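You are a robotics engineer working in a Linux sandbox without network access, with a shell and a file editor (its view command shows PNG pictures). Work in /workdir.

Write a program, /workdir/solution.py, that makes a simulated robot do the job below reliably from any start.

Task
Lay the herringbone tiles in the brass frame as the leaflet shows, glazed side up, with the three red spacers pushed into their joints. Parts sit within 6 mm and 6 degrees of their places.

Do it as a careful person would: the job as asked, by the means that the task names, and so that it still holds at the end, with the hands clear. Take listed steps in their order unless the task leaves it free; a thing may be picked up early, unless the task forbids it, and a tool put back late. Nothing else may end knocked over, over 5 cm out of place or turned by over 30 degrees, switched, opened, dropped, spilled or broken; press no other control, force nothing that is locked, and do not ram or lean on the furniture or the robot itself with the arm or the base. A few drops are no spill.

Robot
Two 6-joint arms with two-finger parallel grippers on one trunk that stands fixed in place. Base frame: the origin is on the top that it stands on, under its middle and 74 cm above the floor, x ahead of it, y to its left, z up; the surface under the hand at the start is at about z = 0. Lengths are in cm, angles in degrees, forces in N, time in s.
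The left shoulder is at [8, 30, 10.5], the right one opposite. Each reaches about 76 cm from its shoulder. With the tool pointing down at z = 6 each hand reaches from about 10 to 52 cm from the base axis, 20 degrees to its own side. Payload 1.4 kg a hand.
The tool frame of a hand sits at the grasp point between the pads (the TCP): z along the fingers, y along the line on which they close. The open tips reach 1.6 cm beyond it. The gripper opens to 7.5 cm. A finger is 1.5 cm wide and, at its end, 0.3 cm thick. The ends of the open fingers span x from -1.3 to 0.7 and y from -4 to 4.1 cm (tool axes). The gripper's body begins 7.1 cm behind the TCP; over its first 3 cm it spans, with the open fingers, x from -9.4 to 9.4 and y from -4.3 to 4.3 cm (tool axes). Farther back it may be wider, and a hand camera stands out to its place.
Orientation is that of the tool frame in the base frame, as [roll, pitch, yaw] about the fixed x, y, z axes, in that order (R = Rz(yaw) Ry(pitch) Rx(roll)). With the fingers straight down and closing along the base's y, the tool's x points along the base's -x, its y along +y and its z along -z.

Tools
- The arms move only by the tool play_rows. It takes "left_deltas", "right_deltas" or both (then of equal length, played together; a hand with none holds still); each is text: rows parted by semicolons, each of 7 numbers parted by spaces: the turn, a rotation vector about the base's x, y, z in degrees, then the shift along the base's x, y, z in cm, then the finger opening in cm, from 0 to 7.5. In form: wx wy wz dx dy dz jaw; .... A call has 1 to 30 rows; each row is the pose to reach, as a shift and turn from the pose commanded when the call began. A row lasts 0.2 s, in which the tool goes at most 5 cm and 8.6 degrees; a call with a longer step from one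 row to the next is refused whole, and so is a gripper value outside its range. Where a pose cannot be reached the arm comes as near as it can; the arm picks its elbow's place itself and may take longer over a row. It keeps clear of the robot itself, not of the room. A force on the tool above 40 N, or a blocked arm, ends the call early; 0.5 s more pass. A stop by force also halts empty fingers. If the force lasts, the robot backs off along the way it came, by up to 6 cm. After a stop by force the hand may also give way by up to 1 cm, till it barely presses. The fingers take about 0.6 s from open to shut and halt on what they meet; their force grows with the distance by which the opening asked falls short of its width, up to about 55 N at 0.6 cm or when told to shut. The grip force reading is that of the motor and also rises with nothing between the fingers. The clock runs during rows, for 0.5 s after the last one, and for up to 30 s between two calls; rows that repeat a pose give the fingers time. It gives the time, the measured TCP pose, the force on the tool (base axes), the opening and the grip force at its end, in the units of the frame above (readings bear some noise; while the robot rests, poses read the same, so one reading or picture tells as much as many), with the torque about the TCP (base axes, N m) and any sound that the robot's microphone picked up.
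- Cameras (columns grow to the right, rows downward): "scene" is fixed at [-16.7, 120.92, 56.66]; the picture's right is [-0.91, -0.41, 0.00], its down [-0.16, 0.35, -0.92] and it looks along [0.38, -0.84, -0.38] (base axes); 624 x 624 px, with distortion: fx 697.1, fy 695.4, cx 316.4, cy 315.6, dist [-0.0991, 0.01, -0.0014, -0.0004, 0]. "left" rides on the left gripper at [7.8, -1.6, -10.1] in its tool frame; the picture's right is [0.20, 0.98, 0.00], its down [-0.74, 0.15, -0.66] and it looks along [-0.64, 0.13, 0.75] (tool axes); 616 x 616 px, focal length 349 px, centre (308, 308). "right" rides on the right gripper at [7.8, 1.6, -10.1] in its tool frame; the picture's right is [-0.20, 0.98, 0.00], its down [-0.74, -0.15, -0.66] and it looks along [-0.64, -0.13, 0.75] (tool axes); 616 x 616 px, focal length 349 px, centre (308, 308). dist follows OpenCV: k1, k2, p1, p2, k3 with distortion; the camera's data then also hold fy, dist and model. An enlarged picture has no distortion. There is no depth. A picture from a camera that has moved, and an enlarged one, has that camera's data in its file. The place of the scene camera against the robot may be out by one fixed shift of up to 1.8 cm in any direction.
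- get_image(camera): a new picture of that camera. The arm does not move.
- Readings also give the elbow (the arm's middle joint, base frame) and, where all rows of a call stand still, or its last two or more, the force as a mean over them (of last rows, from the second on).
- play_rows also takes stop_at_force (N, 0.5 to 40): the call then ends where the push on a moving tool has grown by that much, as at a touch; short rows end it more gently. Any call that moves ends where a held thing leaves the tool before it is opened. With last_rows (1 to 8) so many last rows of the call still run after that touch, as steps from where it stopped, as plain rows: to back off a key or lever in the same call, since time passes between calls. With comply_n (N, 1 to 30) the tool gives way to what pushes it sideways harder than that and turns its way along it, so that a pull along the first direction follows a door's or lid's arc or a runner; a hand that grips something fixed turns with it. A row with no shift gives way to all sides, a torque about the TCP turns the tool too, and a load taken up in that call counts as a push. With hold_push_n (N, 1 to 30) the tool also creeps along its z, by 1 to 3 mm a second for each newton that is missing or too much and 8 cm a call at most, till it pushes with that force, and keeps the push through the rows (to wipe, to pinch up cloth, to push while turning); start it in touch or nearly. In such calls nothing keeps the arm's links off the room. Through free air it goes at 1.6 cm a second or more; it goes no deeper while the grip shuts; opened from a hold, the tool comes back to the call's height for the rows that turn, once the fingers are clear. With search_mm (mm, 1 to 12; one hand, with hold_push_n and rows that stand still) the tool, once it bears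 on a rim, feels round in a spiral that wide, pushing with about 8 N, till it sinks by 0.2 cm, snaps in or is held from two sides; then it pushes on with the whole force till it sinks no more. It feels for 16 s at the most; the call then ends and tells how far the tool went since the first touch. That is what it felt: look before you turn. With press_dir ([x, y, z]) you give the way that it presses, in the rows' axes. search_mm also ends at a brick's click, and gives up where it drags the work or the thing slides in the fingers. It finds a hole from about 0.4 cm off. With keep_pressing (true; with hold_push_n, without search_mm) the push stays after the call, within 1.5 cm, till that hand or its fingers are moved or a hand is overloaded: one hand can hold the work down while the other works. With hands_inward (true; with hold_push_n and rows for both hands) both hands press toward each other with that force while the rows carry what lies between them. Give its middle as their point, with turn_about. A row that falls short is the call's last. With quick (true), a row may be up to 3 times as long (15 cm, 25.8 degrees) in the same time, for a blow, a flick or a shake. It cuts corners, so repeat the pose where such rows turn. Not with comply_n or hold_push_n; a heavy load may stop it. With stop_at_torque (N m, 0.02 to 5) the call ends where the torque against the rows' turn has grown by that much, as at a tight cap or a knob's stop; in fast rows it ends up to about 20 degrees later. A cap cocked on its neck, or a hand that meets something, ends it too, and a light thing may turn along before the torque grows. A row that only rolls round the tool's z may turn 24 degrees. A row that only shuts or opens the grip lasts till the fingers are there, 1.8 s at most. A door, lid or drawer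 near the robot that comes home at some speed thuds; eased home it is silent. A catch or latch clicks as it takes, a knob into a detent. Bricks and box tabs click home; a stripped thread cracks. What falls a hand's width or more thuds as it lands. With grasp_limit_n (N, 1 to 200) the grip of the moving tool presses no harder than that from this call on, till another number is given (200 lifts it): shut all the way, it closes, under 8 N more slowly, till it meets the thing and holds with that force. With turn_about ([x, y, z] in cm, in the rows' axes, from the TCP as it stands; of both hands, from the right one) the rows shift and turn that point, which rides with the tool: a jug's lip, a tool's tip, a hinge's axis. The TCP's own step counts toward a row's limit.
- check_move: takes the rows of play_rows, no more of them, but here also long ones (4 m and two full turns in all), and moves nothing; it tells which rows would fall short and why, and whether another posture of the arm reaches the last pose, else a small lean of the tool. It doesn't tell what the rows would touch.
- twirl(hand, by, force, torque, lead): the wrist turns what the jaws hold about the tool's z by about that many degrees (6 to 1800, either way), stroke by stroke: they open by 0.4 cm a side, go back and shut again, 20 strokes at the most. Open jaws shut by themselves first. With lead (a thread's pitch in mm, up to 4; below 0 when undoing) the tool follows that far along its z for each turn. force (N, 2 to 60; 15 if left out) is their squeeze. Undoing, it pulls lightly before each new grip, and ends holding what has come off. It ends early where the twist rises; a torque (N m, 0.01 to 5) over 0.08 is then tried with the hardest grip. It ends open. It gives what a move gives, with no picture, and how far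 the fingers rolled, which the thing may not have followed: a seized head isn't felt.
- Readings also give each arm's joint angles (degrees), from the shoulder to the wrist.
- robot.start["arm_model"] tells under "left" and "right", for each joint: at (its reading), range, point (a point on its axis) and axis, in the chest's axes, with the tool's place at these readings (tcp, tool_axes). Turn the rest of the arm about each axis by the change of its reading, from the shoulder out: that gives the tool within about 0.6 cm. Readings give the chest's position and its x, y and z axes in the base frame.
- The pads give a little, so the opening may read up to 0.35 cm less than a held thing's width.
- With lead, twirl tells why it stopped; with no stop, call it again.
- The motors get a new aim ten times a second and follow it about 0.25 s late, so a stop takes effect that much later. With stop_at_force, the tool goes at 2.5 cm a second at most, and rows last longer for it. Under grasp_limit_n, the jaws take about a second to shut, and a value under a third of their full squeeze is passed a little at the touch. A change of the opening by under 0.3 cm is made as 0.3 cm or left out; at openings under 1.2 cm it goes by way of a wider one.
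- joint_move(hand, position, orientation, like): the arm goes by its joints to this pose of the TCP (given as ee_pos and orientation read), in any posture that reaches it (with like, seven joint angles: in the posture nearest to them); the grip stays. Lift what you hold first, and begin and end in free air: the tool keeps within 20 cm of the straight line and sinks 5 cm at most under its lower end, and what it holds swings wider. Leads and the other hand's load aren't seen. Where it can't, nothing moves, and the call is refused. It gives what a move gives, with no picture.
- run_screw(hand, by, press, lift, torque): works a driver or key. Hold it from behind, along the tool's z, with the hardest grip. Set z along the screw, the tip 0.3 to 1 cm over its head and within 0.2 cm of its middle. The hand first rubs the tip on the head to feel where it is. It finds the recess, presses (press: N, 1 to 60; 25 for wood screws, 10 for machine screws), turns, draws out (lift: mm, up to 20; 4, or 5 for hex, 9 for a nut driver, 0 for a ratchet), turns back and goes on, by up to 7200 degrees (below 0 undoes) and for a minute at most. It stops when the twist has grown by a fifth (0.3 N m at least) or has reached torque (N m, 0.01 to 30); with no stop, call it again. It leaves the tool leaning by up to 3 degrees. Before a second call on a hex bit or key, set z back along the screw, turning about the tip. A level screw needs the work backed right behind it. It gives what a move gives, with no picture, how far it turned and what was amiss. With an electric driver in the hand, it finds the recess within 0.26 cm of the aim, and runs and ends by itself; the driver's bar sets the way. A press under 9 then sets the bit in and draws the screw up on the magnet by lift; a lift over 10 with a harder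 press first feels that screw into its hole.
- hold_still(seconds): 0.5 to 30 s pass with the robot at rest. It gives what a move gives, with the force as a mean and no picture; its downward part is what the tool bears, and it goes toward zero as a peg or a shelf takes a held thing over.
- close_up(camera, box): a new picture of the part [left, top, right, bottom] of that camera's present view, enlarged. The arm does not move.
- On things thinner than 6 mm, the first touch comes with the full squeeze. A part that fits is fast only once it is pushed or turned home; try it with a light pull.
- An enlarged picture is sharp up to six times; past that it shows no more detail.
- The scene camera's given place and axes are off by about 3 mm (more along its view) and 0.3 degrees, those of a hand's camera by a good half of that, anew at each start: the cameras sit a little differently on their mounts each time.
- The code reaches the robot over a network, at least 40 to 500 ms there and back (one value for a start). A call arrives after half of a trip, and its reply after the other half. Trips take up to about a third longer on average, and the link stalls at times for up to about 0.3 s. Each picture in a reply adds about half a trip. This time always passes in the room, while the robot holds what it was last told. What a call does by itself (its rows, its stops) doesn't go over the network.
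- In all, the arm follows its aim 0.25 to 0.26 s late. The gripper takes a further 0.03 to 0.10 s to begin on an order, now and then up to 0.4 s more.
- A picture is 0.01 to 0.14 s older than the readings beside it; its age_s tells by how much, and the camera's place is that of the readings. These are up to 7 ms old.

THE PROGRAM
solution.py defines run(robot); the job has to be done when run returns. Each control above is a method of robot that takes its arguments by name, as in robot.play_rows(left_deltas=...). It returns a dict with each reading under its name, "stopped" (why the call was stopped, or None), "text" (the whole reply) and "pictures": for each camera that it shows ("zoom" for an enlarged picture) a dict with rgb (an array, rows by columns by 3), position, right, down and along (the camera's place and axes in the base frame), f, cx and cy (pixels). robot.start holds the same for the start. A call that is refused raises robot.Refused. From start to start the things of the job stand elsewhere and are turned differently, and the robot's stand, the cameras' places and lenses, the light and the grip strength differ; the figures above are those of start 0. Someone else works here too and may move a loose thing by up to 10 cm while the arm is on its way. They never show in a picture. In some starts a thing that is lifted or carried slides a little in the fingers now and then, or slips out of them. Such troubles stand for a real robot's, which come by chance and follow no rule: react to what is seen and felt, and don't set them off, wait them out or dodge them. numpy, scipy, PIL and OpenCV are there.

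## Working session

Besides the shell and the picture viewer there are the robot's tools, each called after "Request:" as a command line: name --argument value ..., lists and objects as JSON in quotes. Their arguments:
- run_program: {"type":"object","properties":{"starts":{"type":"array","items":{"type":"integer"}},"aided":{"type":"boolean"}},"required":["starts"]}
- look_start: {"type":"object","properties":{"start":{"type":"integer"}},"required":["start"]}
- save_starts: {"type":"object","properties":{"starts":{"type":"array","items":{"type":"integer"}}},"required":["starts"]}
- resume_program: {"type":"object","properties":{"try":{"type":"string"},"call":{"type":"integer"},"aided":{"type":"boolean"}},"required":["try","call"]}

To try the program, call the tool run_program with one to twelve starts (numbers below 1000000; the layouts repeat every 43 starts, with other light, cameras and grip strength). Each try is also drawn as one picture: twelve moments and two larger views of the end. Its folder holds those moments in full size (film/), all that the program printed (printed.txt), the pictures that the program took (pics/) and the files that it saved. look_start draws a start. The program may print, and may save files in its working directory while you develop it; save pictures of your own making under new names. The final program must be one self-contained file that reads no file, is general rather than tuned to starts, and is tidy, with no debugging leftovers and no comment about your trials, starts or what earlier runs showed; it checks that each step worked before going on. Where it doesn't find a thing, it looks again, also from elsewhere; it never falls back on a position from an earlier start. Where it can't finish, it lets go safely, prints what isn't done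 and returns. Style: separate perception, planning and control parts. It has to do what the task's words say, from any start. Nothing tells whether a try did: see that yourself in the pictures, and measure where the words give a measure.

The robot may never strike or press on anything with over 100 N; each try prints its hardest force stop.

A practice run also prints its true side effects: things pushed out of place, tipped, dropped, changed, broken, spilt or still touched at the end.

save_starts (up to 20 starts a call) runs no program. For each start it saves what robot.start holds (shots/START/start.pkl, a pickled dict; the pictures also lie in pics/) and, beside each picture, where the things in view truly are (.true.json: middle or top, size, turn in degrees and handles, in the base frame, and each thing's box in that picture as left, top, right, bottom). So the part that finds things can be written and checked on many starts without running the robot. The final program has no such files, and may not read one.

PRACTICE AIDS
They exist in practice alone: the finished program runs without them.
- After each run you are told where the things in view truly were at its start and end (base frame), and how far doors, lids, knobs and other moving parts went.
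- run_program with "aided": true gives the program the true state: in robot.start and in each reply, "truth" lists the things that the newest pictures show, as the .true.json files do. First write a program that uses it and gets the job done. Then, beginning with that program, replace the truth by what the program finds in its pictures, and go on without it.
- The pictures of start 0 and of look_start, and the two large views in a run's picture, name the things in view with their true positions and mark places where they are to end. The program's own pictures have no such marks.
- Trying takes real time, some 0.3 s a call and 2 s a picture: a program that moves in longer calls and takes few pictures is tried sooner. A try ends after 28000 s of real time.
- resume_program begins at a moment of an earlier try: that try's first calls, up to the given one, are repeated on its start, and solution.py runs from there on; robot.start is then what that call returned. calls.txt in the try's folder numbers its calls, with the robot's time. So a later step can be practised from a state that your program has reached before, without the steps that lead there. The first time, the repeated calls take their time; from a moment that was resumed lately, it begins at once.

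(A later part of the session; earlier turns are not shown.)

```bash
cd /workdir; sed -n 36,275p src/p2_pictures.py
```

```text
def sample(image, pixels, order=1):
    """The image's values at pixel positions; zero outside it."""
    where = [pixels[..., 1] - 0.5, pixels[..., 0] - 0.5]
    if image.ndim == 2:
        return map_coordinates(image, where, order=order, output=np.float32, cval=0.0)
    return np.stack([sample(image[..., k], pixels, order) for k in range(image.shape[2])], -1)


def fill_hull(mask, camera, points, value=1):
    pixels, depth = camera.project(points)
    if (depth > 0.5).sum() >= 3:
        corners = np.clip(pixels[depth > 0.5] - 0.5, -5000, 5000).round().astype(np.int32)
        cv2.fillConvexPoly(mask, cv2.convexHull(corners), value)


def grow(mask, pixels):
    shape = cv2.getStructuringElement(cv2.MORPH_ELLIPSE, (2 * pixels + 1, 2 * pixels + 1))
    return cv2.dilate(mask.astype(np.uint8), shape).astype(bool)


def blobs(mask, least_area):
    """The pixel positions of each connected part of a mask."""
    count, labels, stats, _ = cv2.connectedComponentsWithStats(mask.astype(np.uint8))
    for k in range(1, count):
        x, y, w, h, area = stats[k]
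        if area >= least_area:
            yield np.argwhere(labels[y:y + h, x:x + w] == k)[:, ::-1] + [x + 0.5, y + 0.5]


class Optics:
    """What is learnt about one hand's camera: its colour cast and how it sits on the gripper."""

    def __init__(self, side):
        self.side, self.gains, self.mount = side, np.ones(3, np.float32), nominal_mount(side)

    def calibrate(self, pictures):
        self.balance_on_wood(pictures)
        self.aim_at_fingertips([p for p in pictures if p.gap > WIDE_OPEN - 0.05])

    def balance_on_wood(self, pictures):
        logs = np.log(np.vstack([cv2.blur(p.raw[:260], (5, 5))[::4, ::4].reshape(-1, 3) for p in pictures]) + 3.0)
        logs = logs[(logs[:, 1] > np.log(80)) & (logs.max(1) < np.log(250))]
        casts, cast = logs - logs[:, 1:2], WOOD_CAST
        for reach in (0.16, 0.1, 0.06, 0.04):
            near = norm(casts - cast) < reach
            cast = np.median(casts[near], axis=0) if near.sum() > 100 else cast
        self.gains = np.exp(WOOD_CAST - cast).astype(np.float32)

    def aim_at_fingertips(self, pictures):
        """Moves the mount so that the open fingers' tips fall where the pictures show them."""
        nominal = pictures[0].lens.at(nominal_mount(self.side))
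        expected = nominal.project(TIP_MARKS)[0]
        found = [[tip for p in pictures if (tip := find_fingertip(p.raw, at)) is not None] for at in expected]
        seen = np.array([np.median(tips, axis=0) if tips else at for tips, at in zip(found, expected)])
        weight = np.array([[2.0 if tips else 0.2] for tips in found])

        def misfit(step):
            pixels = nominal.at(nominal.pose.nudged(step)).project(TIP_MARKS)[0]
            return np.r_[((pixels - seen) * weight).ravel(), step / np.repeat([0.12, 0.3], 3)]

        self.mount = nominal.pose.nudged(least_squares(misfit, np.zeros(6)).x)


def find_fingertip(rgb, expected):
    """The middle of the last bit of a dark finger, if it stands out from what is behind it."""
    u, v = expected.astype(int)
    grey = cv2.resize(rgb[v - 16:v + 22, u - 20:u + 20].mean(2).astype(np.float32), None, fx=4, fy=4,
                      interpolation=cv2.INTER_CUBIC)
    dark, light = np.percentile(grey[-40:], 12), np.median(grey[:80])
    if light < 1.5 * dark or np.percentile(grey[:24], 5) < (dark + light) / 2:
        return None
    parts = [b for b in blobs(grey < (dark + light) / 2, 1200) if b[:, 1].max() > len(grey) - 2]
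    if len(parts) != 1 or not 12 < np.ptp(parts[0][:640, 1]) < 56:
        return None
    return parts[0][:640].mean(0) / 4 + [u - 20, v - 16]


class Picture:
    """A hand camera's picture with the state of the robot at that moment."""

    def __init__(self, data, optics, angles, gap):
        self.raw, self.optics, self.side = np.asarray(data["rgb"]), optics, optics.side
        self.lens = Camera(Pose(), data["f"], (data["cx"], data["cy"]))
        self.angles, self.q, self.gap = angles, angles[optics.side], gap

    def camera(self, tool):
        return self.lens.at(tool @ self.optics.mount)

    @cached_property
    def rgb(self):
        return cv2.GaussianBlur(self.raw.astype(np.float32), (0, 0), 0.6) * self.optics.gains

    @cached_property
    def tones(self):
        """Red and blue against green, and brightness, as logarithms; blown-out pixels are white."""
        logs = np.log(cv2.GaussianBlur(self.rgb, (0, 0), 0.7) + 3)
        keep = np.clip((252.0 - self.raw.min(2)) / 12, 0, 1).astype(np.float32)
        return (logs[..., 0] - logs[..., 1]) * keep, (logs[..., 2] - logs[..., 1]) * keep, logs[..., 1]

    @cached_property
    def redness(self):
        return self.rgb @ np.array([1, -2, 1], np.float32)

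    @cached_property
    def level(self):
        """The brightness of the table, or of the picture where little of the table shows."""
        red, blue, bright = self.tones
        wood = (np.hypot(red - WOOD_CAST[0], blue - WOOD_CAST[2]) < 0.07) & self.clear
        return np.median(bright[wood if wood.sum() > 3000 else self.clear])

    @cached_property
    def colours(self):
        red, blue, bright = self.tones
        lit = bright > self.level - 0.55
        grey = (red - blue < 0.2) & (red - blue > -0.2) & (np.abs(red) < 0.11)
        return {"teal": (red < -0.16) & (blue > -0.2) & (blue < 0.25) & (bright > np.log(18)),
                "white": grey & lit,
                "bright": grey & (bright > self.level + 0.2),
                "grey": grey,
                "green": red < -0.16,
                "wood": (np.abs(red - WOOD_CAST[0]) < 0.1) & (np.abs(blue - WOOD_CAST[2]) < 0.11),
                "red": (self.redness > 0.3 * self.rgb[..., 1] + 4) & (red > 0.25),
                "brass": (blue < -0.36) & (red < 0.25) & (red > 0.0) & (bright > self.level - 0.9)}

    @cached_property
    def fingers(self):
        mask = np.zeros(self.raw.shape[:2], np.uint8)
        for hull in gripper_hulls(self.gap):
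            fill_hull(mask, self.camera(Pose()), hull)
        return grow(mask, int(3 * self.lens.f / 350))

    @cached_property
    def clear(self):
        """Where no part of the robot is in the way."""
        camera = self.camera(tool_pose(self.side, self.q))
        mask = self.fingers.astype(np.uint8)
        ball = unit(grid([-1, 0, 1], [-1, 0, 1], [-1, 0, 1]))
        for side, q in self.angles.items():
            centres, radii = arm_balls(side, q)
            parts = slice(0, 8 if side == self.side else None)
            for centre, radius in zip(centres[parts], radii[parts]):
                fill_hull(mask, camera, centre + ball * (radius + (0.6 if side != self.side else 1.5)))
            for hull in gripper_hulls(WIDE_OPEN) * (side != self.side):
                fill_hull(mask, camera, tool_pose(side, q).apply(hull))
        return mask == 0


# ======================================================================================
# Perception: things with straight edges
# ======================================================================================

# Samples along an edge, in a body's axes. Slack tells how far, in cm, the picture may show it
# off its place; it shows as the first change of colour that is this share of the strongest.
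Edge = namedtuple("Edge", "side points along outward slack share")


def straight_edge(side, across, level, half_length, count, outward=1, slack=0.0, share=1.0):
    """An edge along one of a body's four sides."""
    turn = about_z(90.0 * side)
    points = grid([across], np.linspace(-half_length, half_length, count), [level]) @ turn.T
    return Edge(np.full(count, side), points, np.tile(turn[:, 1], (count, 1)), np.tile(outward * turn[:, 0], (count, 1)),
                np.full(count, slack), np.full(count, share))


def joined(edges):
    return Edge(*map(np.concatenate, zip(*edges)))


def refine_peak(values, index):
    rows = np.arange(len(values))
    before, at, after = (values[rows, np.clip(index + k, 0, values.shape[1] - 1)] for k in (-1, 0, 1))
    return index + np.clip(0.5 * (before - after) / np.minimum(before - 2 * at + after, -1e-9), -0.5, 0.5)


def steepest_near(slopes, index):
    near = np.abs(np.arange(slopes.shape[1]) - index[:, None]) <= 1
    return refine_peak(slopes, np.where(near, slopes, -np.inf).argmax(1))


class Tile:
    """A tile; its pose is that of the middle of its glazed face, x along its length."""
    ROUNDING = 0.13
    NOISE = 0.8

    def __init__(self, colour, long, pose):
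        self.colour, self.long, self.pose = colour, long, pose
        self.half = np.array([TILE_LENGTH if long else TILE_WIDTH, TILE_WIDTH, TILE_THICK]) / 2
        self.period = 180 if long else 90
        self.sightings, self.misses, self.settled, self.slot = 0, 0, True, None

    def __str__(self):
        return f"{'long' if self.long else 'square'} {self.colour} tile"

    @property
    def middle(self):
        return self.pose.p

    @property
    def flat(self):
        return self.pose.tilt < 2.5

    @property
    def hull(self):
        """Points all round the tile, in its own axes."""
        rim = self.edges().points * [1, 1, 0]
        return np.vstack([rim[::2], self.face(0) - UP * TILE_THICK, grid([-1, 1], [-1, 1], [0]) * self.half])

    def like(self, other):
        return (self.colour, self.long) == (other.colour, other.long)

    def aligned(self, other):
        """The tile's pose, turned by its symmetry to come nearest to another pose."""
        yaw = (other.inverse @ self.pose).yaw
        return self.pose @ Pose(R=about_z(wrap(yaw, self.period) - yaw))

    def boxes(self, pose=None, margin=0.0):
        return [Box((pose or self.pose) @ Pose([0, 0, -self.half[2]]), self.half + margin)]

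    def face(self, inset=0.5):
        """Points all over the glazed face, in the tile's axes."""
        x, y = self.half[:2] - inset
        return grid(np.linspace(-x, x, 9 if self.long else 5), np.linspace(-y, y, 5), [0])

    def edges(self, eye=UP, fine=False):
        """The borders of the face or, for a fine fit, the tile's outline as seen from the eye."""
        edges, radius = [], self.ROUNDING
        for side in range(4):
            across, along = self.half[side % 2] - radius, self.half[1 - side % 2] - 0.35
            count, out = 20 if along > 3 else 12, eye @ about_z(90.0 * side)[:, 0] - across
            if not fine or out > 0:
                edges.append(straight_edge(side, across + 0.7 * radius, -0.3 * radius, along, count, 1, 0.06, 0.25))
            if fine and not 0 < out < 0.28 * eye[2]:
                level = radius - TILE_THICK if out > 0 else -radius
                x, z = radius * unit(np.array([eye[2] - level, -out]))
                edges.append(straight_edge(side, across + x, level + z, along, count, 1, 0.0, 0.55))
        return joined(edges)

    def borne_out(self, support, picture, camera, pose, blockers):
        """Whether a picture shows enough of the tile; a new one must not be part of a larger shape."""
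        edges = support.sides >= 4
```

```bash
cd /workdir; cat dev/bench.py dev/mk.py dev/t12.py dev/rp.py dev/ed.py dev/hooks.py dev/score.py
```

```text
from rp import *
import ds
def true_frame(r):
    c=next(x for a in [r.start]+[l[2] for l in r.log] for x in a.get('truth',[]) if x['name']=='thinset carton')
    return flat_pose(c['centre'][0]-32.,c['centre'][1]-46.,0.,0.)
def cases(names,every=1,first=0):
    for name in names:
        C,optics=pickle.load(open('/workdir/cases/%s.pkl'%name,'rb')); r=Replay(C[0]['run']); F=true_frame(r)
        class J: 
            class rig: arms={s:type('A',(),dict(optics=o)) for s,o in optics.items()}
        for c in C[first::every]:
            c['picture']=picture_at(J,r,c['k']); c['world'],c['held']=pickle.loads(zlib.decompress(c['pre']))
            c['view']=view_of(c['picture'],Pose(*c['tool'])); c['F']=F; G=Pose(*c['frame'])@F.inverse; T=[]; c['truth']=r.log[c['k']][2]['truth']
            for x in c['truth']:
                if x['name'].endswith(' tile'):
                    t=Tile(x['name'].split()[1],x['name'].startswith('long'),G@flat_pose(*x['centre'][:2],x['centre'][2]+.55,float(x['yaw']))); t.tilt=x['tilt']; t.sightings=3
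                    t.rest=x['tilt']<1 and min(abs(x['centre'][2]-.55),abs(x['centre'][2]-1.85))<.07
                    if t.rest: t.pose=G@flat_pose(*x['centre'][:2],1.1 if x['centre'][2]<1 else 2.4,float(x['yaw']))
                    T.append(t)
            c['tiles']=T
            yield c
def plain(c,t,blockers):
    v=c['view']; return norm(t.pose.p-v.camera.pose.p)<30 and v.camera.elevation(t.pose.p)>30 and colour_share(v.picture,v.camera,t,t.pose,t.colour,blockers)[0]>.75
def track(c,rng,noise=.15):
    v=c['view']; held=c['held']; blockers=c['world'].fixtures+(held.boxes(v.tool@held.pose,.15) if held else [])
    T=[t for t in c['tiles'] if t.rest and in_sight(v,t) and norm(t.pose.p-v.camera.pose.p)<40 and not(held and norm((v.tool@held.pose).p-t.pose.p)<1.5)]
    truth={t:t.pose for t in T}; P={t:plain(c,t,blockers) for t in T}
    for t in T: t.pose=t.pose.nudged(rng.normal(size=6)*np.sqrt(spread(noise,10*noise,0,0)))
    frame=Frame(Pose(*c['frame'])); B=[frame]*bool(in_sight(v,frame))+T
    if not T: return []
    cov=np.diag(np.r_[Belief.WOBBLE*2,np.concatenate([spread(.01,.05) if b is frame else spread(.3,3.) for b in B])])
    tool=v.tool.nudged(rng.normal(size=6)*np.sqrt(Belief.WOBBLE))
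    f=fit_edges(v.picture,tool,B,cov,np.zeros(len(cov)),REACHES,v.picture.clear,blockers); S=f.step.reshape(-1,6); cam=v.picture.camera(tool.nudged(S[0])); out=[]
    for b,s,sup in zip(B,S[1:],f.support):
        if b is not frame and P[b]:
            p=b.pose.nudged(s); e=truth[b].step_to(p)
            out.append((c['run'][1],c['n'],b.colour=='teal',b.long,p.p[2]>2,sup.share,b.borne_out(sup,v.picture,cam,p,blockers),norm(e[:2]),abs(e[5])))
    return out
NAMES=['16_0','16_3','16_4','16_8']
def report(R):
    R=np.array(R,float)
    for st in np.unique(R[:,0]):
        for teal in (0,1):
            Q=R[(R[:,0]==st)&(R[:,2]==teal)]; I=Q[Q[:,4]>0]
            print('start %d %s n=%d borne %.3f share med %.2f p10 %.2f | in frame err med %.3f p90 %.3f max %.2f yaw p90 %.2f'%(st,'teal ' if teal else 'white',len(Q),Q[:,6].mean(),np.median(Q[:,5]),np.percentile(Q[:,5],10),np.median(I[:,7]),np.percentile(I[:,7],90),I[:,7].max(),np.percentile(I[:,8],90)))
    return R
if __name__=='__main__':
    rng=np.random.default_rng(0); R=report([o for n in NAMES for c in cases([n],9 if n=='16_3' else 3) for o in track(c,rng)])
    print(R[np.argsort(R[:,5])[:14]][:,[0,1,2,3,5,7]].round(2).tolist())
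"""mk.py run starts: cases (picture, pre-state, truth) from an exact replay with the run's own code"""
import sys,importlib.util,glob
RUN,START=int(sys.argv[1]),int(sys.argv[2])
spec=importlib.util.spec_from_file_location('sol','/workdir/runs/%03d_start%d/solution.py'%(RUN,START)); m=importlib.util.module_from_spec(spec); sys.modules['sol']=m; spec.loader.exec_module(m)
from rp import *
cases=[]; old=World.digest; oh=sol.measure_held_tile; heldprior={}
def mh(p,t): heldprior['p']=t.pose; ok=oh(p,t); heldprior['ok']=ok; return ok
sol.measure_held_tile=mh
def dg(self,p,held=None):
    if not self.surveyed: return old(self,p,held)
    pre=zlib.compress(pickle.dumps((self,held)),1); v,seen=old(self,p,held)
    k=max(i for i,l in enumerate(sol._LOG) if l[0]=='get_image')
    cases.append(dict(run=(RUN,START),k=k,n=sum(l[0] in('get_image','close_up') for l in sol._LOG[:k+1]),pre=pre,tool=(v.tool.p,v.tool.R),frame=(self.frame.pose.p,self.frame.pose.R),
        heldprior=(heldprior['p'].p,heldprior['p'].R) if isinstance(held,Tile) else None))
    return v,seen
World.digest=dg
job,r=replay((RUN,START))
pickle.dump((cases,{s:a.optics for s,a in job.rig.arms.items()}),open('/workdir/cases/%d_%d.pkl'%(RUN,START),'wb')); print(RUN,START,len(cases),r.k,len(r.log))
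from rp import *
import ds
job,r=snapshot((16,0),4)
views=[]; old=World.digest
def dg(self,p,held=None):
    v,s=old(self,p,held); views.append((v,[t for t in self.tiles if not t.long and t.colour=='teal' and t.pose.p[2]>2][0].pose)); return v,s
World.digest=dg
try: job.step()
except Setback as e: print(e)
ims=[]
for v,pose in views:
    t=Tile('teal',False,None); t.sightings=1
    for dz in (0,.3):
        t.pose=Pose(v.camera.on_level(v.camera.project(pose.p)[0],2.4+dz),pose.R)
        f=fit_edges(v.picture,v.tool,[t],np.diag(np.r_[[1e-6]*6,spread(1,5,.5,.05)]),np.zeros(12),REACHES,v.picture.clear)
        print(dz,t.pose.nudged(f.step[6:]).p,f.support[0])
    im=cv2.resize(v.picture.raw,None,fx=5,fy=5,interpolation=cv2.INTER_CUBIC); t.pose=t.pose.nudged(f.step[6:])
    m=match_edges(v.picture,v.camera,t,t.pose,.14,[],v.picture.clear.astype(np.uint8))
    for p,q,fd in zip(v.camera.project(t.pose.apply(m.points))[0],m.pixels,m.found):
        cv2.circle(im,tuple((p*5).astype(int)),2,(255,0,255),-1)
        if fd: cv2.circle(im,tuple((q*5).astype(int)),2,(255,255,0),-1)
    c=(v.camera.project(t.pose.p)[0]*5).astype(int); ims.append(im[c[1]-400:c[1]+400,c[0]-400:c[0]+400])
mont(ims,2)
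"""Offline replay of a logged run: the program gets the logged replies in order."""
import pickle, glob, cv2, sys
import sol
from sol import *
from lg import rundir, mont
class End(BaseException): pass
class Replay:
    class Refused(Exception): pass
    def __init__(self, run, stop=None):
        self.dir = d = rundir(run); self.start, self.log = pickle.load(open(d + '/log.pkl', 'rb'))
        self.files = [f for f in sorted(glob.glob(d + '/pics/*.png'), key=lambda f: int(f.split('/')[-1].split('_')[0])) if not f.split('/')[-1].startswith('000')]
        self.k, self.n, self.stop = 0, 0, stop
        self.index = {}; n = 0
        for k, l in enumerate(self.log):
            for cam in l[2].get('pictures', {}) if l[0] in ('get_image', 'close_up') else []:
                self.index[k] = n; n += 1
    def rgb(self, k):
        return cv2.imread(self.files[self.index[k]])[:, :, ::-1].copy()
    def __getattr__(self, name):
        def call(**kw):
            if self.k >= len(self.log) or self.k == self.stop: raise End('end')
            n, okw, r = self.log[self.k]
            if n != name: raise End('mismatch at %d: %s vs %s' % (self.k, n, name))
            r = dict(r)
            if self.k in self.index:
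                r['pictures'] = {c: dict(p, rgb=self.rgb(self.k)) for c, p in r['pictures'].items()}
            self.k += 1; sol._LOG.append((n, okw, None))
            if 'refused' in r: raise Replay.Refused(r['refused'])
            return r
        return call
def replay(run, stop=None, verbose=False):
    sol._LOG.clear(); sol._NOTES.clear(); sol.VERBOSE = verbose
    r = Replay(run, stop); job = Job(r)
    try: job.run()
    except End as e: print('replay:', e, 'at call', r.k)
    except Setback as e: print('setback', e, 'at call', r.k)
    return job, r
def picture_at(job, r, k):
    """The picture of logged call k with the readings before it."""
    side = r.log[k][1]['camera']; data = dict(next(iter(r.log[k][2]['pictures'].values())), rgb=r.rgb(k))
    last = next(l[2] for l in r.log[k::-1] if 'left_ee_pos' in l[2])
    ang = {s: joint_angles(s, Pose(last[s + '_ee_pos'], Rotation.from_euler('xyz', last[s + '_orientation'], degrees=True).as_matrix())) for s in SIGN}
    return Picture(data, job.rig.arms[side].optics, ang, last[side + '_finger_gap'])

import io, zlib
def snapshot(run, step):
    """The job as it was at a step, with a replaying robot set to that moment."""
    r = Replay(run); k, blob = pickle.load(open(r.dir + '/snaps.pkl', 'rb'))[step]
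    class U(pickle.Unpickler):
        def persistent_load(self, name): return r if name == 'robot' else getattr(sol, name)
    job = U(io.BytesIO(zlib.decompress(blob))).load(); r.k = k
    sol._LOG[:] = r.log[:k]; sol._NOTES.clear()
    return job, r
def resume(run, step, stop=None, verbose=True):
    job, r = snapshot(run, step); r.stop = stop; sol.VERBOSE = verbose
    try: job.step()
    except End as e: print('replay:', e, 'at call', r.k)
    except Setback as e: print('setback', e, 'at call', r.k)
    return job, r
import glob
def sub(f,a,b,n=1):
    f=glob.glob('/workdir/src/p%s_*.py'%f)[0] if isinstance(f,int) else f
    s=open(f).read(); assert s.count(a)>=1,('not found',f,a[:60]); assert n!=1 or s.count(a)==1,('ambiguous',f,a[:60]); open(f,'w').write(s.replace(a,b))
def cut(f,a,b,new):
    """replace from the start of a up to (not including) b"""
    f=glob.glob('/workdir/src/p%s_*.py'%f)[0] if isinstance(f,int) else f
    s=open(f).read(); assert s.count(a)==1,('a',s.count(a),a); i=s.index(a); j=s.index(b,i+1) if b else len(s); open(f,'w').write(s[:i]+new+s[j:])


# ---- development hooks ----
import io as _io, zlib as _zlib, pickle as _pickle, traceback as _traceback, time as _time
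np.set_printoptions(precision=2, suppress=True, linewidth=220)
_LOG, _NOTES = [], []
def note(*a):
    line = "[%d p%d] " % (len(_LOG), sum(l[0] in ("get_image", "close_up") for l in _LOG)) + " ".join(
        " ".join(str(np.round(v, 2)) for v in x) if isinstance(x, tuple) else str(x) for x in a)
    _NOTES.append(line)
    if globals().get("VERBOSE"): print(line)
def _strip(r):
    r = {k: v for k, v in r.items() if k != "text"}
    if "pictures" in r: r["pictures"] = {c: {k: v for k, v in p.items() if k != "rgb"} for c, p in r["pictures"].items()}
    return r
class _Logged:
    def __init__(self, robot):
        self.robot, self.start, self.Refused = robot, robot.start, robot.Refused
    def __getattr__(self, name):
        def call(**kw):
            try: r = getattr(self.robot, name)(**kw)
            except self.Refused as e:
                _LOG.append((name, kw, {"refused": str(e)})); note("REFUSED", e); raise
            _LOG.append((name, kw, _strip(r)))
            return r
        return call
class _Pickler(_pickle.Pickler):
    def persistent_id(self, obj):
        if isinstance(obj, type) and globals().get(obj.__name__) is obj and obj.__module__ == Job.__module__: return obj.__name__
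        if isinstance(obj, _Logged): return "robot"
_SNAPS, _step = [], Job.step
def _snap_step(self):
    if isinstance(self.rig.robot, _Logged):
        f = _io.BytesIO(); _Pickler(f).dump(self); _SNAPS.append((len(_LOG), _zlib.compress(f.getvalue(), 1)))
    note("STEP", len(_SNAPS) - 1)
    return _step(self)
Job.step = _snap_step
_run = run
def run(robot):
    t = _time.process_time()
    try: globals().get("experiment", _run)(_Logged(robot))
    except Exception: note("CRASH", _traceback.format_exc()[-1500:]); print(_NOTES[-1][-400:])
    finally:
        if "truth" in robot.start: _Logged(robot).get_image(camera="scene")
        _pickle.dump((_strip(robot.start), _LOG), open("log.pkl", "wb")); _pickle.dump(_SNAPS, open("snaps.pkl", "wb")); open("notes.txt", "w").write("\n".join(_NOTES) + "\n")
        print("calls", len(_LOG), "pictures", sum(l[0] in ("get_image", "close_up") for l in _LOG), "cpu", round(_time.process_time() - t), "setbacks", sum("SETBACK" in n for n in _NOTES), "nudges", sum("NUDGE" in n for n in _NOTES))
"""score.py run [starts]: true outcome of aided runs, and a compact summary"""
from lg import *
import sol, re
from sol import SLOTS, JUNCTIONS, cell_pose, LAID_TOP, wrap
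run=int(sys.argv[1]); dirs=sorted(glob.glob('/workdir/runs/%03d_start*'%run),key=lambda d:int(d.split('start')[-1]))
if sys.argv[2:]: dirs=[d for d in dirs if d.split('start')[-1] in sys.argv[2:]]
for d in dirs:
    try: st,L=log(d)
    except Exception as e: print(d,'no log'); continue
    N=open(d+'/notes.txt').read().split('\n'); t=[l[2]['time_s'] for l in L if 'time_s' in l[2]][-1]
    head='%s t=%.0f calls %d pics %d nudges %d staged %d fetch %d search %d pecks %d'%(d.split('/')[-1],t,len(L),sum(l[0] in('get_image','close_up') for l in L),sum('NUDGE' in n for n in N),sum('STAGED' in n for n in N),sum('FETCH' in n for n in N),sum('] search' in n for n in N),sum('insert: down -0.3' in n for n in N))
    last={}
    for r in [st]+[l[2] for l in L]:
        for x in r.get('truth',[]): last[x['name']]=x
    if last:
        tiles=[x for x in last.values() if x['name'].endswith(' tile') or re.search(r' tile \d+$',x['name']) or ('tile' in x['name'] and ('teal' in x['name'] or 'white' in x['name']))]
        T={}
        for r in [l[2] for l in L if 'truth' in l[2]][-12:][::-1]:
            for x in r['truth']:
                if ('teal' in x['name'] or 'white' in x['name'] or ('spacer' in x['name'] and 'rack' not in x['name'])) and not any(np.linalg.norm(np.array(x['centre'])-y['centre'])<1.5 and y['name']==x['name'] for y in T.values()): T[len(T)]=x
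        c=last.get('thinset carton'); P=np.array([x['centre'] for x in T.values() if 'spacer' not in x['name'] and abs(x['centre'][2]-1.85)<.1])
        first=next((x for r in [st]+[l[2] for l in L] for x in r.get('truth',[]) if x['name']=='thinset carton'),None)
        f=np.array([first['centre'][0]-32,first['centre'][1]-46,0]) if first else None
        if f is not None:
            W=[]
            for p in SLOTS+JUNCTIONS:
                g=cell_pose(p.row,p.column,0,p.yaw).p+f; tile=p in SLOTS
                C=[x for x in T.values() if (p.colour in x['name'] and x['name'].startswith('long')==p.long if tile else 'spacer' in x['name'])]
                x=min(C,key=lambda x:np.linalg.norm((np.array(x['centre'])-g)[:2]),default=None)
                if x is None: W.append((99,99,99,99)); continue
                W.append((np.linalg.norm((np.array(x['centre'])-g)[:2]),abs(wrap(x['yaw']-p.yaw,(180 if p.long else 90) if tile else 90)),x['tilt'],x['centre'][2]))
            W=np.array(W); ok=(W[:,0]<.6)&(W[:,1]<6)&(W[:,2]<6)
            head+='\n    %s tiles %d (max %.2f cm %.1f deg) spacers %d (max %.2f cm %.1f deg tilt %.0f z %s)'%('OK  ' if ok.all() else 'FAIL',ok[:10].sum(),W[:10,0].max(),W[:10,1].max(),ok[10:].sum(),W[10:,0].max(),W[10:,1].max(),W[10:,2].max(),W[10:,3])
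    print(head)
    S=[n.replace('SETBACK ','')[:150] for n in N if 'SETBACK' in n or 'CRASH' in n]
    for n in S[:10]: print('     ',n)
    if len(S)>10: print('      ... %d in all'%len(S))
```

```bash
cd /workdir; cat src/p4_belief.py src/p5_world.py
```

```text
# ======================================================================================
# Perception: the joint estimate of the arms' errors and the things' poses
# ======================================================================================

def spread(shift, turn, height=0.01, tilt=0.05):
    """The variances of a pose that is mostly free to slide and turn on a level."""
    return np.array([shift, shift, height, tilt, tilt, turn]) ** 2


class Belief:
    """A Kalman filter over both arms' calibrations and the poses of the frame and the tiles."""
    WOBBLE = np.repeat([0.1, 0.25], 3) ** 2

    def __init__(self, calibration=None):
        self.calibration = calibration or {side: Calibration(side) for side in SIGN}
        self.bodies = []
        self.covariance = np.diag(np.tile(Calibration.SPREAD ** 2, 2))

    def rows(self, part):
        size = len(Calibration.SPREAD)
        if isinstance(part, str):
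            return np.arange(size) + size * list(SIGN).index(part)
        return np.arange(6) + 2 * size + 6 * self.bodies.index(part)

    def add(self, body, variances):
        self.bodies.append(body)
        self.covariance = np.pad(self.covariance, (0, 6))
        self.loosen(body, variances)

    def remove(self, body):
        rows = self.rows(body)
        self.covariance = np.delete(np.delete(self.covariance, rows, 0), rows, 1)
        self.bodies.remove(body)

    def loosen(self, part, variances):
        rows = self.rows(part)
        self.covariance[rows, rows] += variances

    def relate(self, side, q, bodies):
        """How the poses of a tool and some bodies depend on the state, and their covariance."""
        link = np.zeros((6 + 6 * len(bodies), len(self.covariance)))
        link[:6, self.rows(side)] = self.calibration[side].jacobian(q)
        for k, body in enumerate(bodies):
            link[6 * k + 6:6 * k + 12, self.rows(body)] = np.eye(6)
        covariance = link @ self.covariance @ link.T
        covariance[:6, :6] += np.diag(self.WOBBLE)
        return link, covariance

    def absorb(self, link, before, change, after):
        """Takes over a change of the linked values and of their covariance."""
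        gain = self.covariance @ link.T @ np.linalg.inv(before)
        step = gain @ change
        self.covariance = self.covariance - gain @ (before - after) @ gain.T
        self.covariance = (self.covariance + self.covariance.T) / 2
        for side, calibration in self.calibration.items():
            calibration.values = calibration.values + step[self.rows(side)]
        for body in self.bodies:
            body.pose = body.pose.nudged(step[self.rows(body)])

    def doubts(self, side, q, bodies):
        """How unsure each body's place is, in cm, as seen from a tool."""
        covariance, tool = self.relate(side, q, bodies)[1], self.calibration[side].true_pose(q)
        for k, body in enumerate(bodies):
            relative = np.zeros((3, len(covariance)))
            relative[:, :3], relative[:, 6 * k + 6:6 * k + 9] = -np.eye(3), np.eye(3)
            relative[:, 3:6] = np.radians(np.cross(np.eye(3), body.pose.p - tool.p))
            yield np.sqrt(np.trace(relative @ covariance @ relative.T))

    def difference(self, old, new):
        """The link, covariance and value of the difference between two tiles' poses."""
        link = np.zeros((6, len(self.covariance)))
        link[:, self.rows(new)], link[:, self.rows(old)] = np.eye(6), -np.eye(6)
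        covariance = link @ self.covariance @ link.T + np.diag(spread(0.1, 1.0, 0.1, 1.0))
        return link, covariance, old.pose.step_to(new.aligned(old.pose))

    def surprise(self, old, new):
        """How unlikely it is that two tiles are the same one."""
        _, covariance, difference = self.difference(old, new)
        return difference @ np.linalg.solve(covariance, difference)

    def merge(self, old, new):
        link, covariance, difference = self.difference(old, new)
        self.absorb(link, covariance, -difference, np.zeros((6, 6)))
        self.remove(new)


# ======================================================================================
# Perception: the map of the table
# ======================================================================================

View = namedtuple("View", "picture tool camera")
ARROW_CORNERS = np.vstack([grid([10.6], [-2.9, 2.9], [BOARD_TOP]), grid([13.0], [-1.0, 1.0], [BOARD_TOP])])
TABLE_CELLS = grid(np.arange(-9, 67, 3.0), np.arange(-75, 76, 3.0), [1.0])
TABLE_CELLS = TABLE_CELLS[norm(np.abs(TABLE_CELLS[:, :2]) - shoulder("left")[:2]) < 64]


class World:
    """Everything that the pictures have shown so far."""
    SAME_TILE = 22.0

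    def __init__(self):
        self.belief = Belief()
        self.frame = None
        self.fixtures, self.spacers, self.decoys = [], [], []
        self.table = None
        self.surveyed = False
        self.unseen = np.ones(len(TABLE_CELLS), bool)
        self.lost_at = None
        self.failures = []

    @property
    def tiles(self):
        return [body for body in self.belief.bodies if isinstance(body, Tile)]

    @property
    def things(self):
        return self.tiles + self.spacers

    def obstacles(self, without=()):
        things = [thing for thing in self.belief.bodies + self.spacers if thing not in without]
        return self.fixtures + [box for thing in things for box in thing.boxes()]

    @property
    def floor(self):
        """The low fixed things on which a part may lie."""
        boxes = self.fixtures + (self.frame.boxes() if self.frame else [])
        return [box for box in boxes if box.corners[:, 2].max() < 4]

    @property
    def board(self):
        return self.frame.boxes()[-1:] if self.frame else []

    def ground(self, point):
        """The height of whatever a spacer would stand on at a place."""
        return heights(self.floor + [box for tile in self.tiles for box in tile.boxes()], point)

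    def take_off(self, thing):
        if thing in self.spacers:
            self.spacers.remove(thing)
        elif thing in self.tiles:
            self.belief.remove(thing)

    def lose(self, thing, point):
        """Notes that a thing is no longer where it was, but likely near a point."""
        self.take_off(thing)
        self.lost_at = point
        self.unseen |= norm(TABLE_CELLS[:, :2] - point[:2]) < 15

    def put_on(self, thing):
        """Enters a thing that has been let go at its pose."""
        if isinstance(thing, Spacer):
            self.spacers.append(thing)
            return
        thing.pose = flat_pose(*thing.pose.p[:2], TILE_THICK + heights(self.board, thing.pose.p), thing.pose.yaw)
        thing.settled = False
        self.belief.add(thing, spread(0.5, 5.0))

    def disturb(self, thing):
        """Notes that a thing has been touched."""
        if thing in self.spacers:
            thing.measured = False
        elif thing in self.tiles:
            self.take_off(thing)
            self.put_on(thing)

    def survey(self, pictures):
        """Builds the map from pictures of the whole table; tells whether the frame is in it."""
        self.belief, self.frame, self.fixtures, self.spacers = Belief(), None, [], []
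        for picture in pictures:
            self.digest(picture)
        if not self.find_large_things([self.predict(picture) for picture in pictures]):
            return False
        self.belief = Belief(self.belief.calibration)
        self.belief.add(self.frame, spread(2.0, 3.0))
        for picture in pictures + pictures:
            self.digest(picture)
        self.find_large_things([self.predict(picture) for picture in pictures])
        corners = np.vstack([box.corners for box in self.obstacles(self.spacers)] + [np.zeros((1, 3))])
        self.table = cv2.convexHull(corners[:, :2].astype(np.float32))
        for tile in self.tiles:
            self.belief.loosen(tile, spread(0.1, 1.0))
        self.surveyed = True
        return True

    def find_large_things(self, views):
        if self.frame is None:
            pose, score = find_large_thing(views, FRAME_LOOK, [])
            if score < 0.35:
                return False
            turns = [pose @ Pose(R=about_z(yaw)) for yaw in (0.0, 90.0, -90.0, 180.0)]
            self.frame = Frame(max(turns, key=lambda turned: sum(red_at(view, turned.apply(ARROW)) for view in views)))
        known = self.frame.boxes(margin=0.3) + [box for tile in self.tiles if tile.sightings > 1 for box in tile.boxes()]
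        self.fixtures = []
        for look, boxes, least in ((LEAFLET_LOOK, LEAFLET_BOXES, 0.4), (CARTON_LOOK, CARTON_BOXES, 0.4),
                                   (RACK_LOOK, RACK_BOXES, 0.18)):
            pose, score = find_large_thing(views, look, known + self.fixtures,
                                           self.frame.pose.p if look is RACK_LOOK else None)
            if score > least:
                self.fixtures += [Box(pose @ box.pose, box.half) for box in boxes]
        return True

    def predict(self, picture):
        return view_of(picture, self.belief.calibration[picture.side].true_pose(picture.q))

    def digest(self, picture, held=None):
        """Brings the map up to date with a picture; gives its view and the things seen in it."""
        guess = self.predict(picture)
        carried = held.boxes(guess.tool @ held.pose, 0.15) if held else []
        blockers = self.fixtures + carried
        bodies = self.belief.bodies
        near = [body for body, doubt in zip(bodies, self.belief.doubts(picture.side, picture.q, bodies))
                if (doubt < 1.3 or body is self.frame) and in_sight(guess, body)]
        steps, seen, result = self.fit(guess, [body for body in near if body.settled], {}, blockers)
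        view = view_of(picture, guess.tool.nudged(steps.get(None, np.zeros(6))))
        fresh = [tile for tile in near if not tile.settled and self.bring_to_rest(view, tile, seen, blockers)]
        new = self.discover(view, seen + fresh, steps, blockers)
        if fresh + new:
            steps, seen, result = self.fit(guess, seen + fresh + new, steps, blockers)
        view = view_of(picture, guess.tool.nudged(steps.get(None, np.zeros(6))))
        before = self.frame.pose if self.frame else None
        if result:
            self.belief.absorb(*result)
        for tile in new:
            if tile not in seen:
                self.belief.remove(tile)
        seen = self.merge_twins(seen, [tile for tile in new if tile in seen])
        for body in seen:
            body.sightings, body.misses, body.settled = body.sightings + 1, 0, True
        self.forget_missing(view, [body for body in near if body not in seen], seen, blockers)
        if self.frame:
            self.note_coverage(view, blockers)
            self.drift(self.frame.pose @ before.inverse)
            seen += self.note_spacers(view, held.boxes(view.tool @ held.pose, 0.4) if held else [])
        return view, seen

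    def note_coverage(self, view, blockers):
        around = TABLE_CELLS[:, None] + grid([-3.5, 0, 3.5], [-3.5, 0, 3.5], [0])
        pixels, depth = view.camera.project(around)
        shown = (sample(view.picture.clear.astype(np.uint8), pixels, 0) * (depth > 2)).all(1)
        for box in blockers:
            shown &= ~box.hides(view.camera.pose.p, TABLE_CELLS + UP)
        self.unseen &= ~(shown & plain_view(view.camera, TABLE_CELLS))

    def drift(self, move):
        """Keeps the things outside the filter in their places relative to the frame."""
        for thing in self.fixtures + self.spacers:
            thing.pose = move @ thing.pose

    def fit(self, view, bodies, steps, blockers):
        """Fits bodies to a picture, leaving out those that it doesn't bear out."""
        picture = view.picture
        while bodies:
            link, covariance = self.belief.relate(picture.side, picture.q, bodies)
            start = np.concatenate([steps.get(part, np.zeros(6)) for part in [None] + bodies])
            fit = fit_edges(picture, view.tool, bodies, covariance, start, REACHES, picture.clear, blockers)
            found = dict(zip([None] + bodies, fit.step.reshape(-1, 6)))
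            camera = picture.camera(view.tool.nudged(found[None]))
            good = [body for body, support in zip(bodies, fit.support)
                    if body.borne_out(support, picture, camera, body.pose.nudged(found[body]), blockers)]
            if len(good) == len(bodies):
                return found, bodies, (link, covariance, fit.step, fit.covariance)
            bodies = good
        return {}, [], None

    def bring_to_rest(self, view, tile, seen, blockers):
        """Sets a new or touched tile to the way that it lies in a view; tells whether there is one."""
        twins = [old for old in self.tiles if old not in seen and old.like(tile)
                 and norm((old.pose.p - tile.pose.p)[:2]) < 2]
        supports = [box for other in self.tiles if other not in twins for box in other.boxes()]
        pose = find_rest(view, tile, self.board, supports + self.floor[:-1], blockers,
                         not any(old.slot for old in twins if old is not tile))
        if pose is not None:
            tile.pose = pose
            self.belief.loosen(tile, spread(0.2, 1.0, 0.3, 3.0) * (pose.tilt > 1))
        return pose is not None

    def discover(self, view, seen, steps, blockers):
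        """Adds the tiles that seem to lie where the picture has colour that nothing explains."""
        picture, camera, colours = view.picture, view.camera, view.picture.colours
        explained = [box for body in seen if body is not self.frame
                     for box in body.boxes(body.pose.nudged(steps.get(body, np.zeros(6))), 0.1)]
        unknown = covered(view, explained + blockers) | ~picture.clear | grow(colours["red"], 2)
        board = covered(view, self.frame.boxes(margin=0.2) if self.frame else [])
        masks = {"teal": colours["teal"], "white": np.where(board, colours["bright"], colours["white"])}

        def face_level(pixel):
            return TILE_THICK + heights(self.board, camera.on_level(pixel, LAID_TOP))

        new = []
        for colour, mask in masks.items():
            for tile in find_tiles(camera, colour, mask, unknown, face_level):
                raised = tile.pose.p[2] > TILE_THICK + 0.1
                if not on_table(tile.pose.p) or (raised and not self.surveyed):
                    continue
                if not plain_view(camera, tile.pose.p) and any(
                        old.sightings > 1 and not old.like(tile) and overlap(old, tile) for old in self.tiles):
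                    continue
                if raised or wood_around(picture, camera, tile, unknown | board) > (0.3 if self.frame else 0.75):
                    self.belief.add(tile, spread(8.0, 30.0))
                    if not self.surveyed or self.bring_to_rest(view, tile, seen + new, blockers):
                        new.append(tile)
                    else:
                        self.belief.remove(tile)
        return new

    def merge_twins(self, seen, new):
        """Joins newly found tiles with the known ones that they are."""
        while True:
            pairs = [(self.belief.surprise(old, tile), old, tile) for tile in new for old in self.tiles
                     if old.like(tile) and old not in seen]
            surprise, old, tile = min(pairs, key=lambda pair: pair[0], default=(np.inf, None, None))
            if surprise > self.SAME_TILE:
                return seen
            self.belief.merge(old, tile)
            new.remove(tile)
            seen[seen.index(tile)] = old

    def forget_missing(self, view, unseen, seen, blockers):
        """Drops tiles from the map whose place the pictures show to be bare, or taken by another."""
        others = blockers + [box for body in seen for box in body.boxes()]
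        for tile in [body for body in unseen if body is not self.frame and plain_view(view.camera, body.pose.p)]:
            shown, share = colour_share(view.picture, view.camera, tile, tile.pose, tile.colour, others)
            if shown > 0.5 and share < 0.4:
                bare = colour_share(view.picture, view.camera, tile, tile.pose, "wood", others)[1] > 0.5
                tile.misses += 3 if bare else 1
            if tile.misses >= 3:
                self.lose(tile, tile.pose.p)
        for tile in [tile for tile in self.tiles if tile not in seen]:
            if any(overlap(tile, other) for other in seen if other is not self.frame):
                self.belief.remove(tile)

    def arrow(self, view):
        mask = np.zeros(view.picture.raw.shape[:2], np.uint8)
        fill_hull(mask, view.camera, self.frame.pose.apply(ARROW_CORNERS))
        return grow(mask, 2)

    def note_spacers(self, view, carried):
        """Follows the red blobs that have a spacer's size; gives the spacers that show."""
        picture, camera = view.picture, view.camera
        unknown = ~picture.clear | covered(view, carried) | self.arrow(view)
        seen = []
        for blob in blobs(picture.colours["red"] & ~unknown, 14):
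            centre = blob.mean(0)
            middle = camera.on_level(centre, 1.5 + self.ground(camera.on_level(centre, 2.6)))
            distance, depth = norm(middle - camera.pose.p), camera.project(middle)[1]
            area = len(blob) * depth ** 3 / distance / camera.f ** 2
            if not (1.5 < area < 11 and on_table(middle) and camera.elevation(middle) > 13):
                continue
            if any(box.hides(camera.pose.p, middle) for box in self.fixtures) or any(
                    norm(decoy - middle) < 2.5 for decoy in self.decoys):
                continue
            misses = {spacer: norm(np.cross(spacer.middle - camera.pose.p, camera.rays(centre)))
                      for spacer in self.spacers if spacer not in seen and norm(spacer.middle - middle) < 5}
            spacer = min(misses, key=misses.get, default=None)
            if spacer is None or misses[spacer] > 1.9:
                spacer = Spacer(Pose(middle - Spacer.MIDDLE))
                self.spacers.append(spacer)
            spacer.sighted(middle, min(area, 5.0) ** 2 / distance ** 4)
            seen.append(spacer)
        for spacer in [spacer for spacer in self.spacers if spacer not in seen]:
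            if self.shows_empty(view, spacer.middle, unknown):
                self.lose(spacer, spacer.middle)
        return seen

    def shows_empty(self, view, middle, unknown):
        """Whether a place is in plain view with nothing red about it."""
        points = middle + grid(*[[-0.9, 0, 0.9]] * 3)
        pixels, depth = view.camera.project(points)
        return (depth.min() > 2 and depth.max() < 50 and view.camera.elevation(middle) > 20
                and sample((~unknown).astype(np.uint8), pixels, 0).all()
                and not any(box.hides(view.camera.pose.p, middle + UP * 0.5) for box in self.fixtures)
                and sample(view.picture.colours["red"].astype(np.uint8), pixels, 0).mean() < 0.1)

    def measure_spacer(self, spacer, view):
        """Finds a resting spacer's full pose in an enlarged view; tells whether it is one."""
        sight = SpacerSight(view.picture, view.camera, spacer.middle, ~view.picture.clear | self.arrow(view))
        if not sight.shown:
            return False
        cost, pose = sight.refine(spacer.pose, 10) if spacer.turn_known else (np.inf, None)
        if cost > Spacer.GOOD_FIT:
            cost, pose = sight.search()
        if cost > Spacer.FAIR_FIT or not -0.8 < pose.apply(spacer.hull)[:, 2].min() < 3.2:
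            return False
        spacer.pose, spacer.measured, spacer.turn_known = pose, True, len(sight.mark) > 10
        return True


def view_of(picture, tool):
    return View(picture, tool, picture.camera(tool))


def covered(view, boxes):
    """The part of a view that some boxes take up."""
    mask = np.zeros(view.picture.raw.shape[:2], np.uint8)
    for box in boxes:
        fill_hull(mask, view.camera, box.corners)
    return mask > 0


def red_at(view, point):
    pixels, depth = view.camera.project(point + grid([-0.6, 0, 0.6], [-0.6, 0, 0.6], [0]))
    return (sample(view.picture.colours["red"].astype(np.uint8), pixels, 0) * (depth > 2)).mean()


def on_table(point):
    """Whether a place lies in the work area that the two arms share out."""
    return -12 < point[0] < 75 and abs(point[1]) < 82


def plain_view(camera, point):
    """Whether a place is seen near and steeply enough that glare doesn't change its colour."""
    return (camera.elevation(point) > 27) & (norm(point - camera.pose.p) < 50)


def overlap(tile, other):
    return (other.boxes()[0].distance(tile.pose.apply(tile.face() - UP * TILE_THICK / 2)) < -0.3).any()


def in_sight(view, body):
    pixels, depth = view.camera.project(body.pose.apply(body.edges().points[::4]))
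    inside = (depth > 2) & (pixels > 0).all(1) & (pixels < len(view.picture.raw)).all(1)
    return inside.sum() > 3 and view.camera.elevation(body.pose.p) > 14 and norm(body.pose.p - view.camera.pose.p) < 75


def wood_around(picture, camera, tile, unknown):
    """The share of bare table among what shows around a tile."""
    border = tile.edges()
    pixels = camera.project(tile.pose.apply(border.points + 1.6 * border.outward - UP * TILE_THICK))[0]
    shown = sample((~unknown).astype(np.uint8), pixels, 0) > 0
    return sample(picture.colours["wood"].astype(np.uint8), pixels[shown], 0).mean() if shown.any() else 0.0


def measure_held_tile(picture, tile):
    """Finds how a tile sits between the fingers; its pose is in the tool's axes."""
    covariance = np.diag(np.r_[[1e-3] * 6, 0.6, 0.08, 0.3, 1.5, 6.0, 1.5] ** 2)
    starts = [np.zeros(6)] + [np.array([x, 0, z, 0, pitch, 0]) for x, z, pitch in
                              grid([0, -1, 1], [0, 0.4], [0, -10, 10, -22, 22])[1:]]
    for start in starts:
        fit = fit_edges(picture, Pose(), [tile], covariance, np.r_[np.zeros(6), start], (0.6, 0.3, 0.16, 0.1), True)
        if fit.support[0].share > 0.7 and fit.support[0].sides.min() >= 4:
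            tile.pose = tile.pose.nudged(fit.step[6:])
            return True
    return False


def measure_held_spacer(picture, spacer):
    """Finds how a spacer sits between the fingers, from an enlarged picture."""
    sight = SpacerSight(picture, picture.camera(Pose()), spacer.middle, picture.fingers)
    if not sight.shown:
        return False
    cost, pose = sight.refine(spacer.pose, 10, sure=(0.25, 10.0)) if spacer.turn_known else (np.inf, None)
    if cost > Spacer.GOOD_FIT:
        cost, pose = min((cost, pose), sight.search(), key=lambda rated: rated[0])
    if cost > Spacer.FAIR_FIT:
        return False
    spacer.pose, spacer.measured, spacer.turn_known = pose, True, len(sight.mark) > 10
    return True
```

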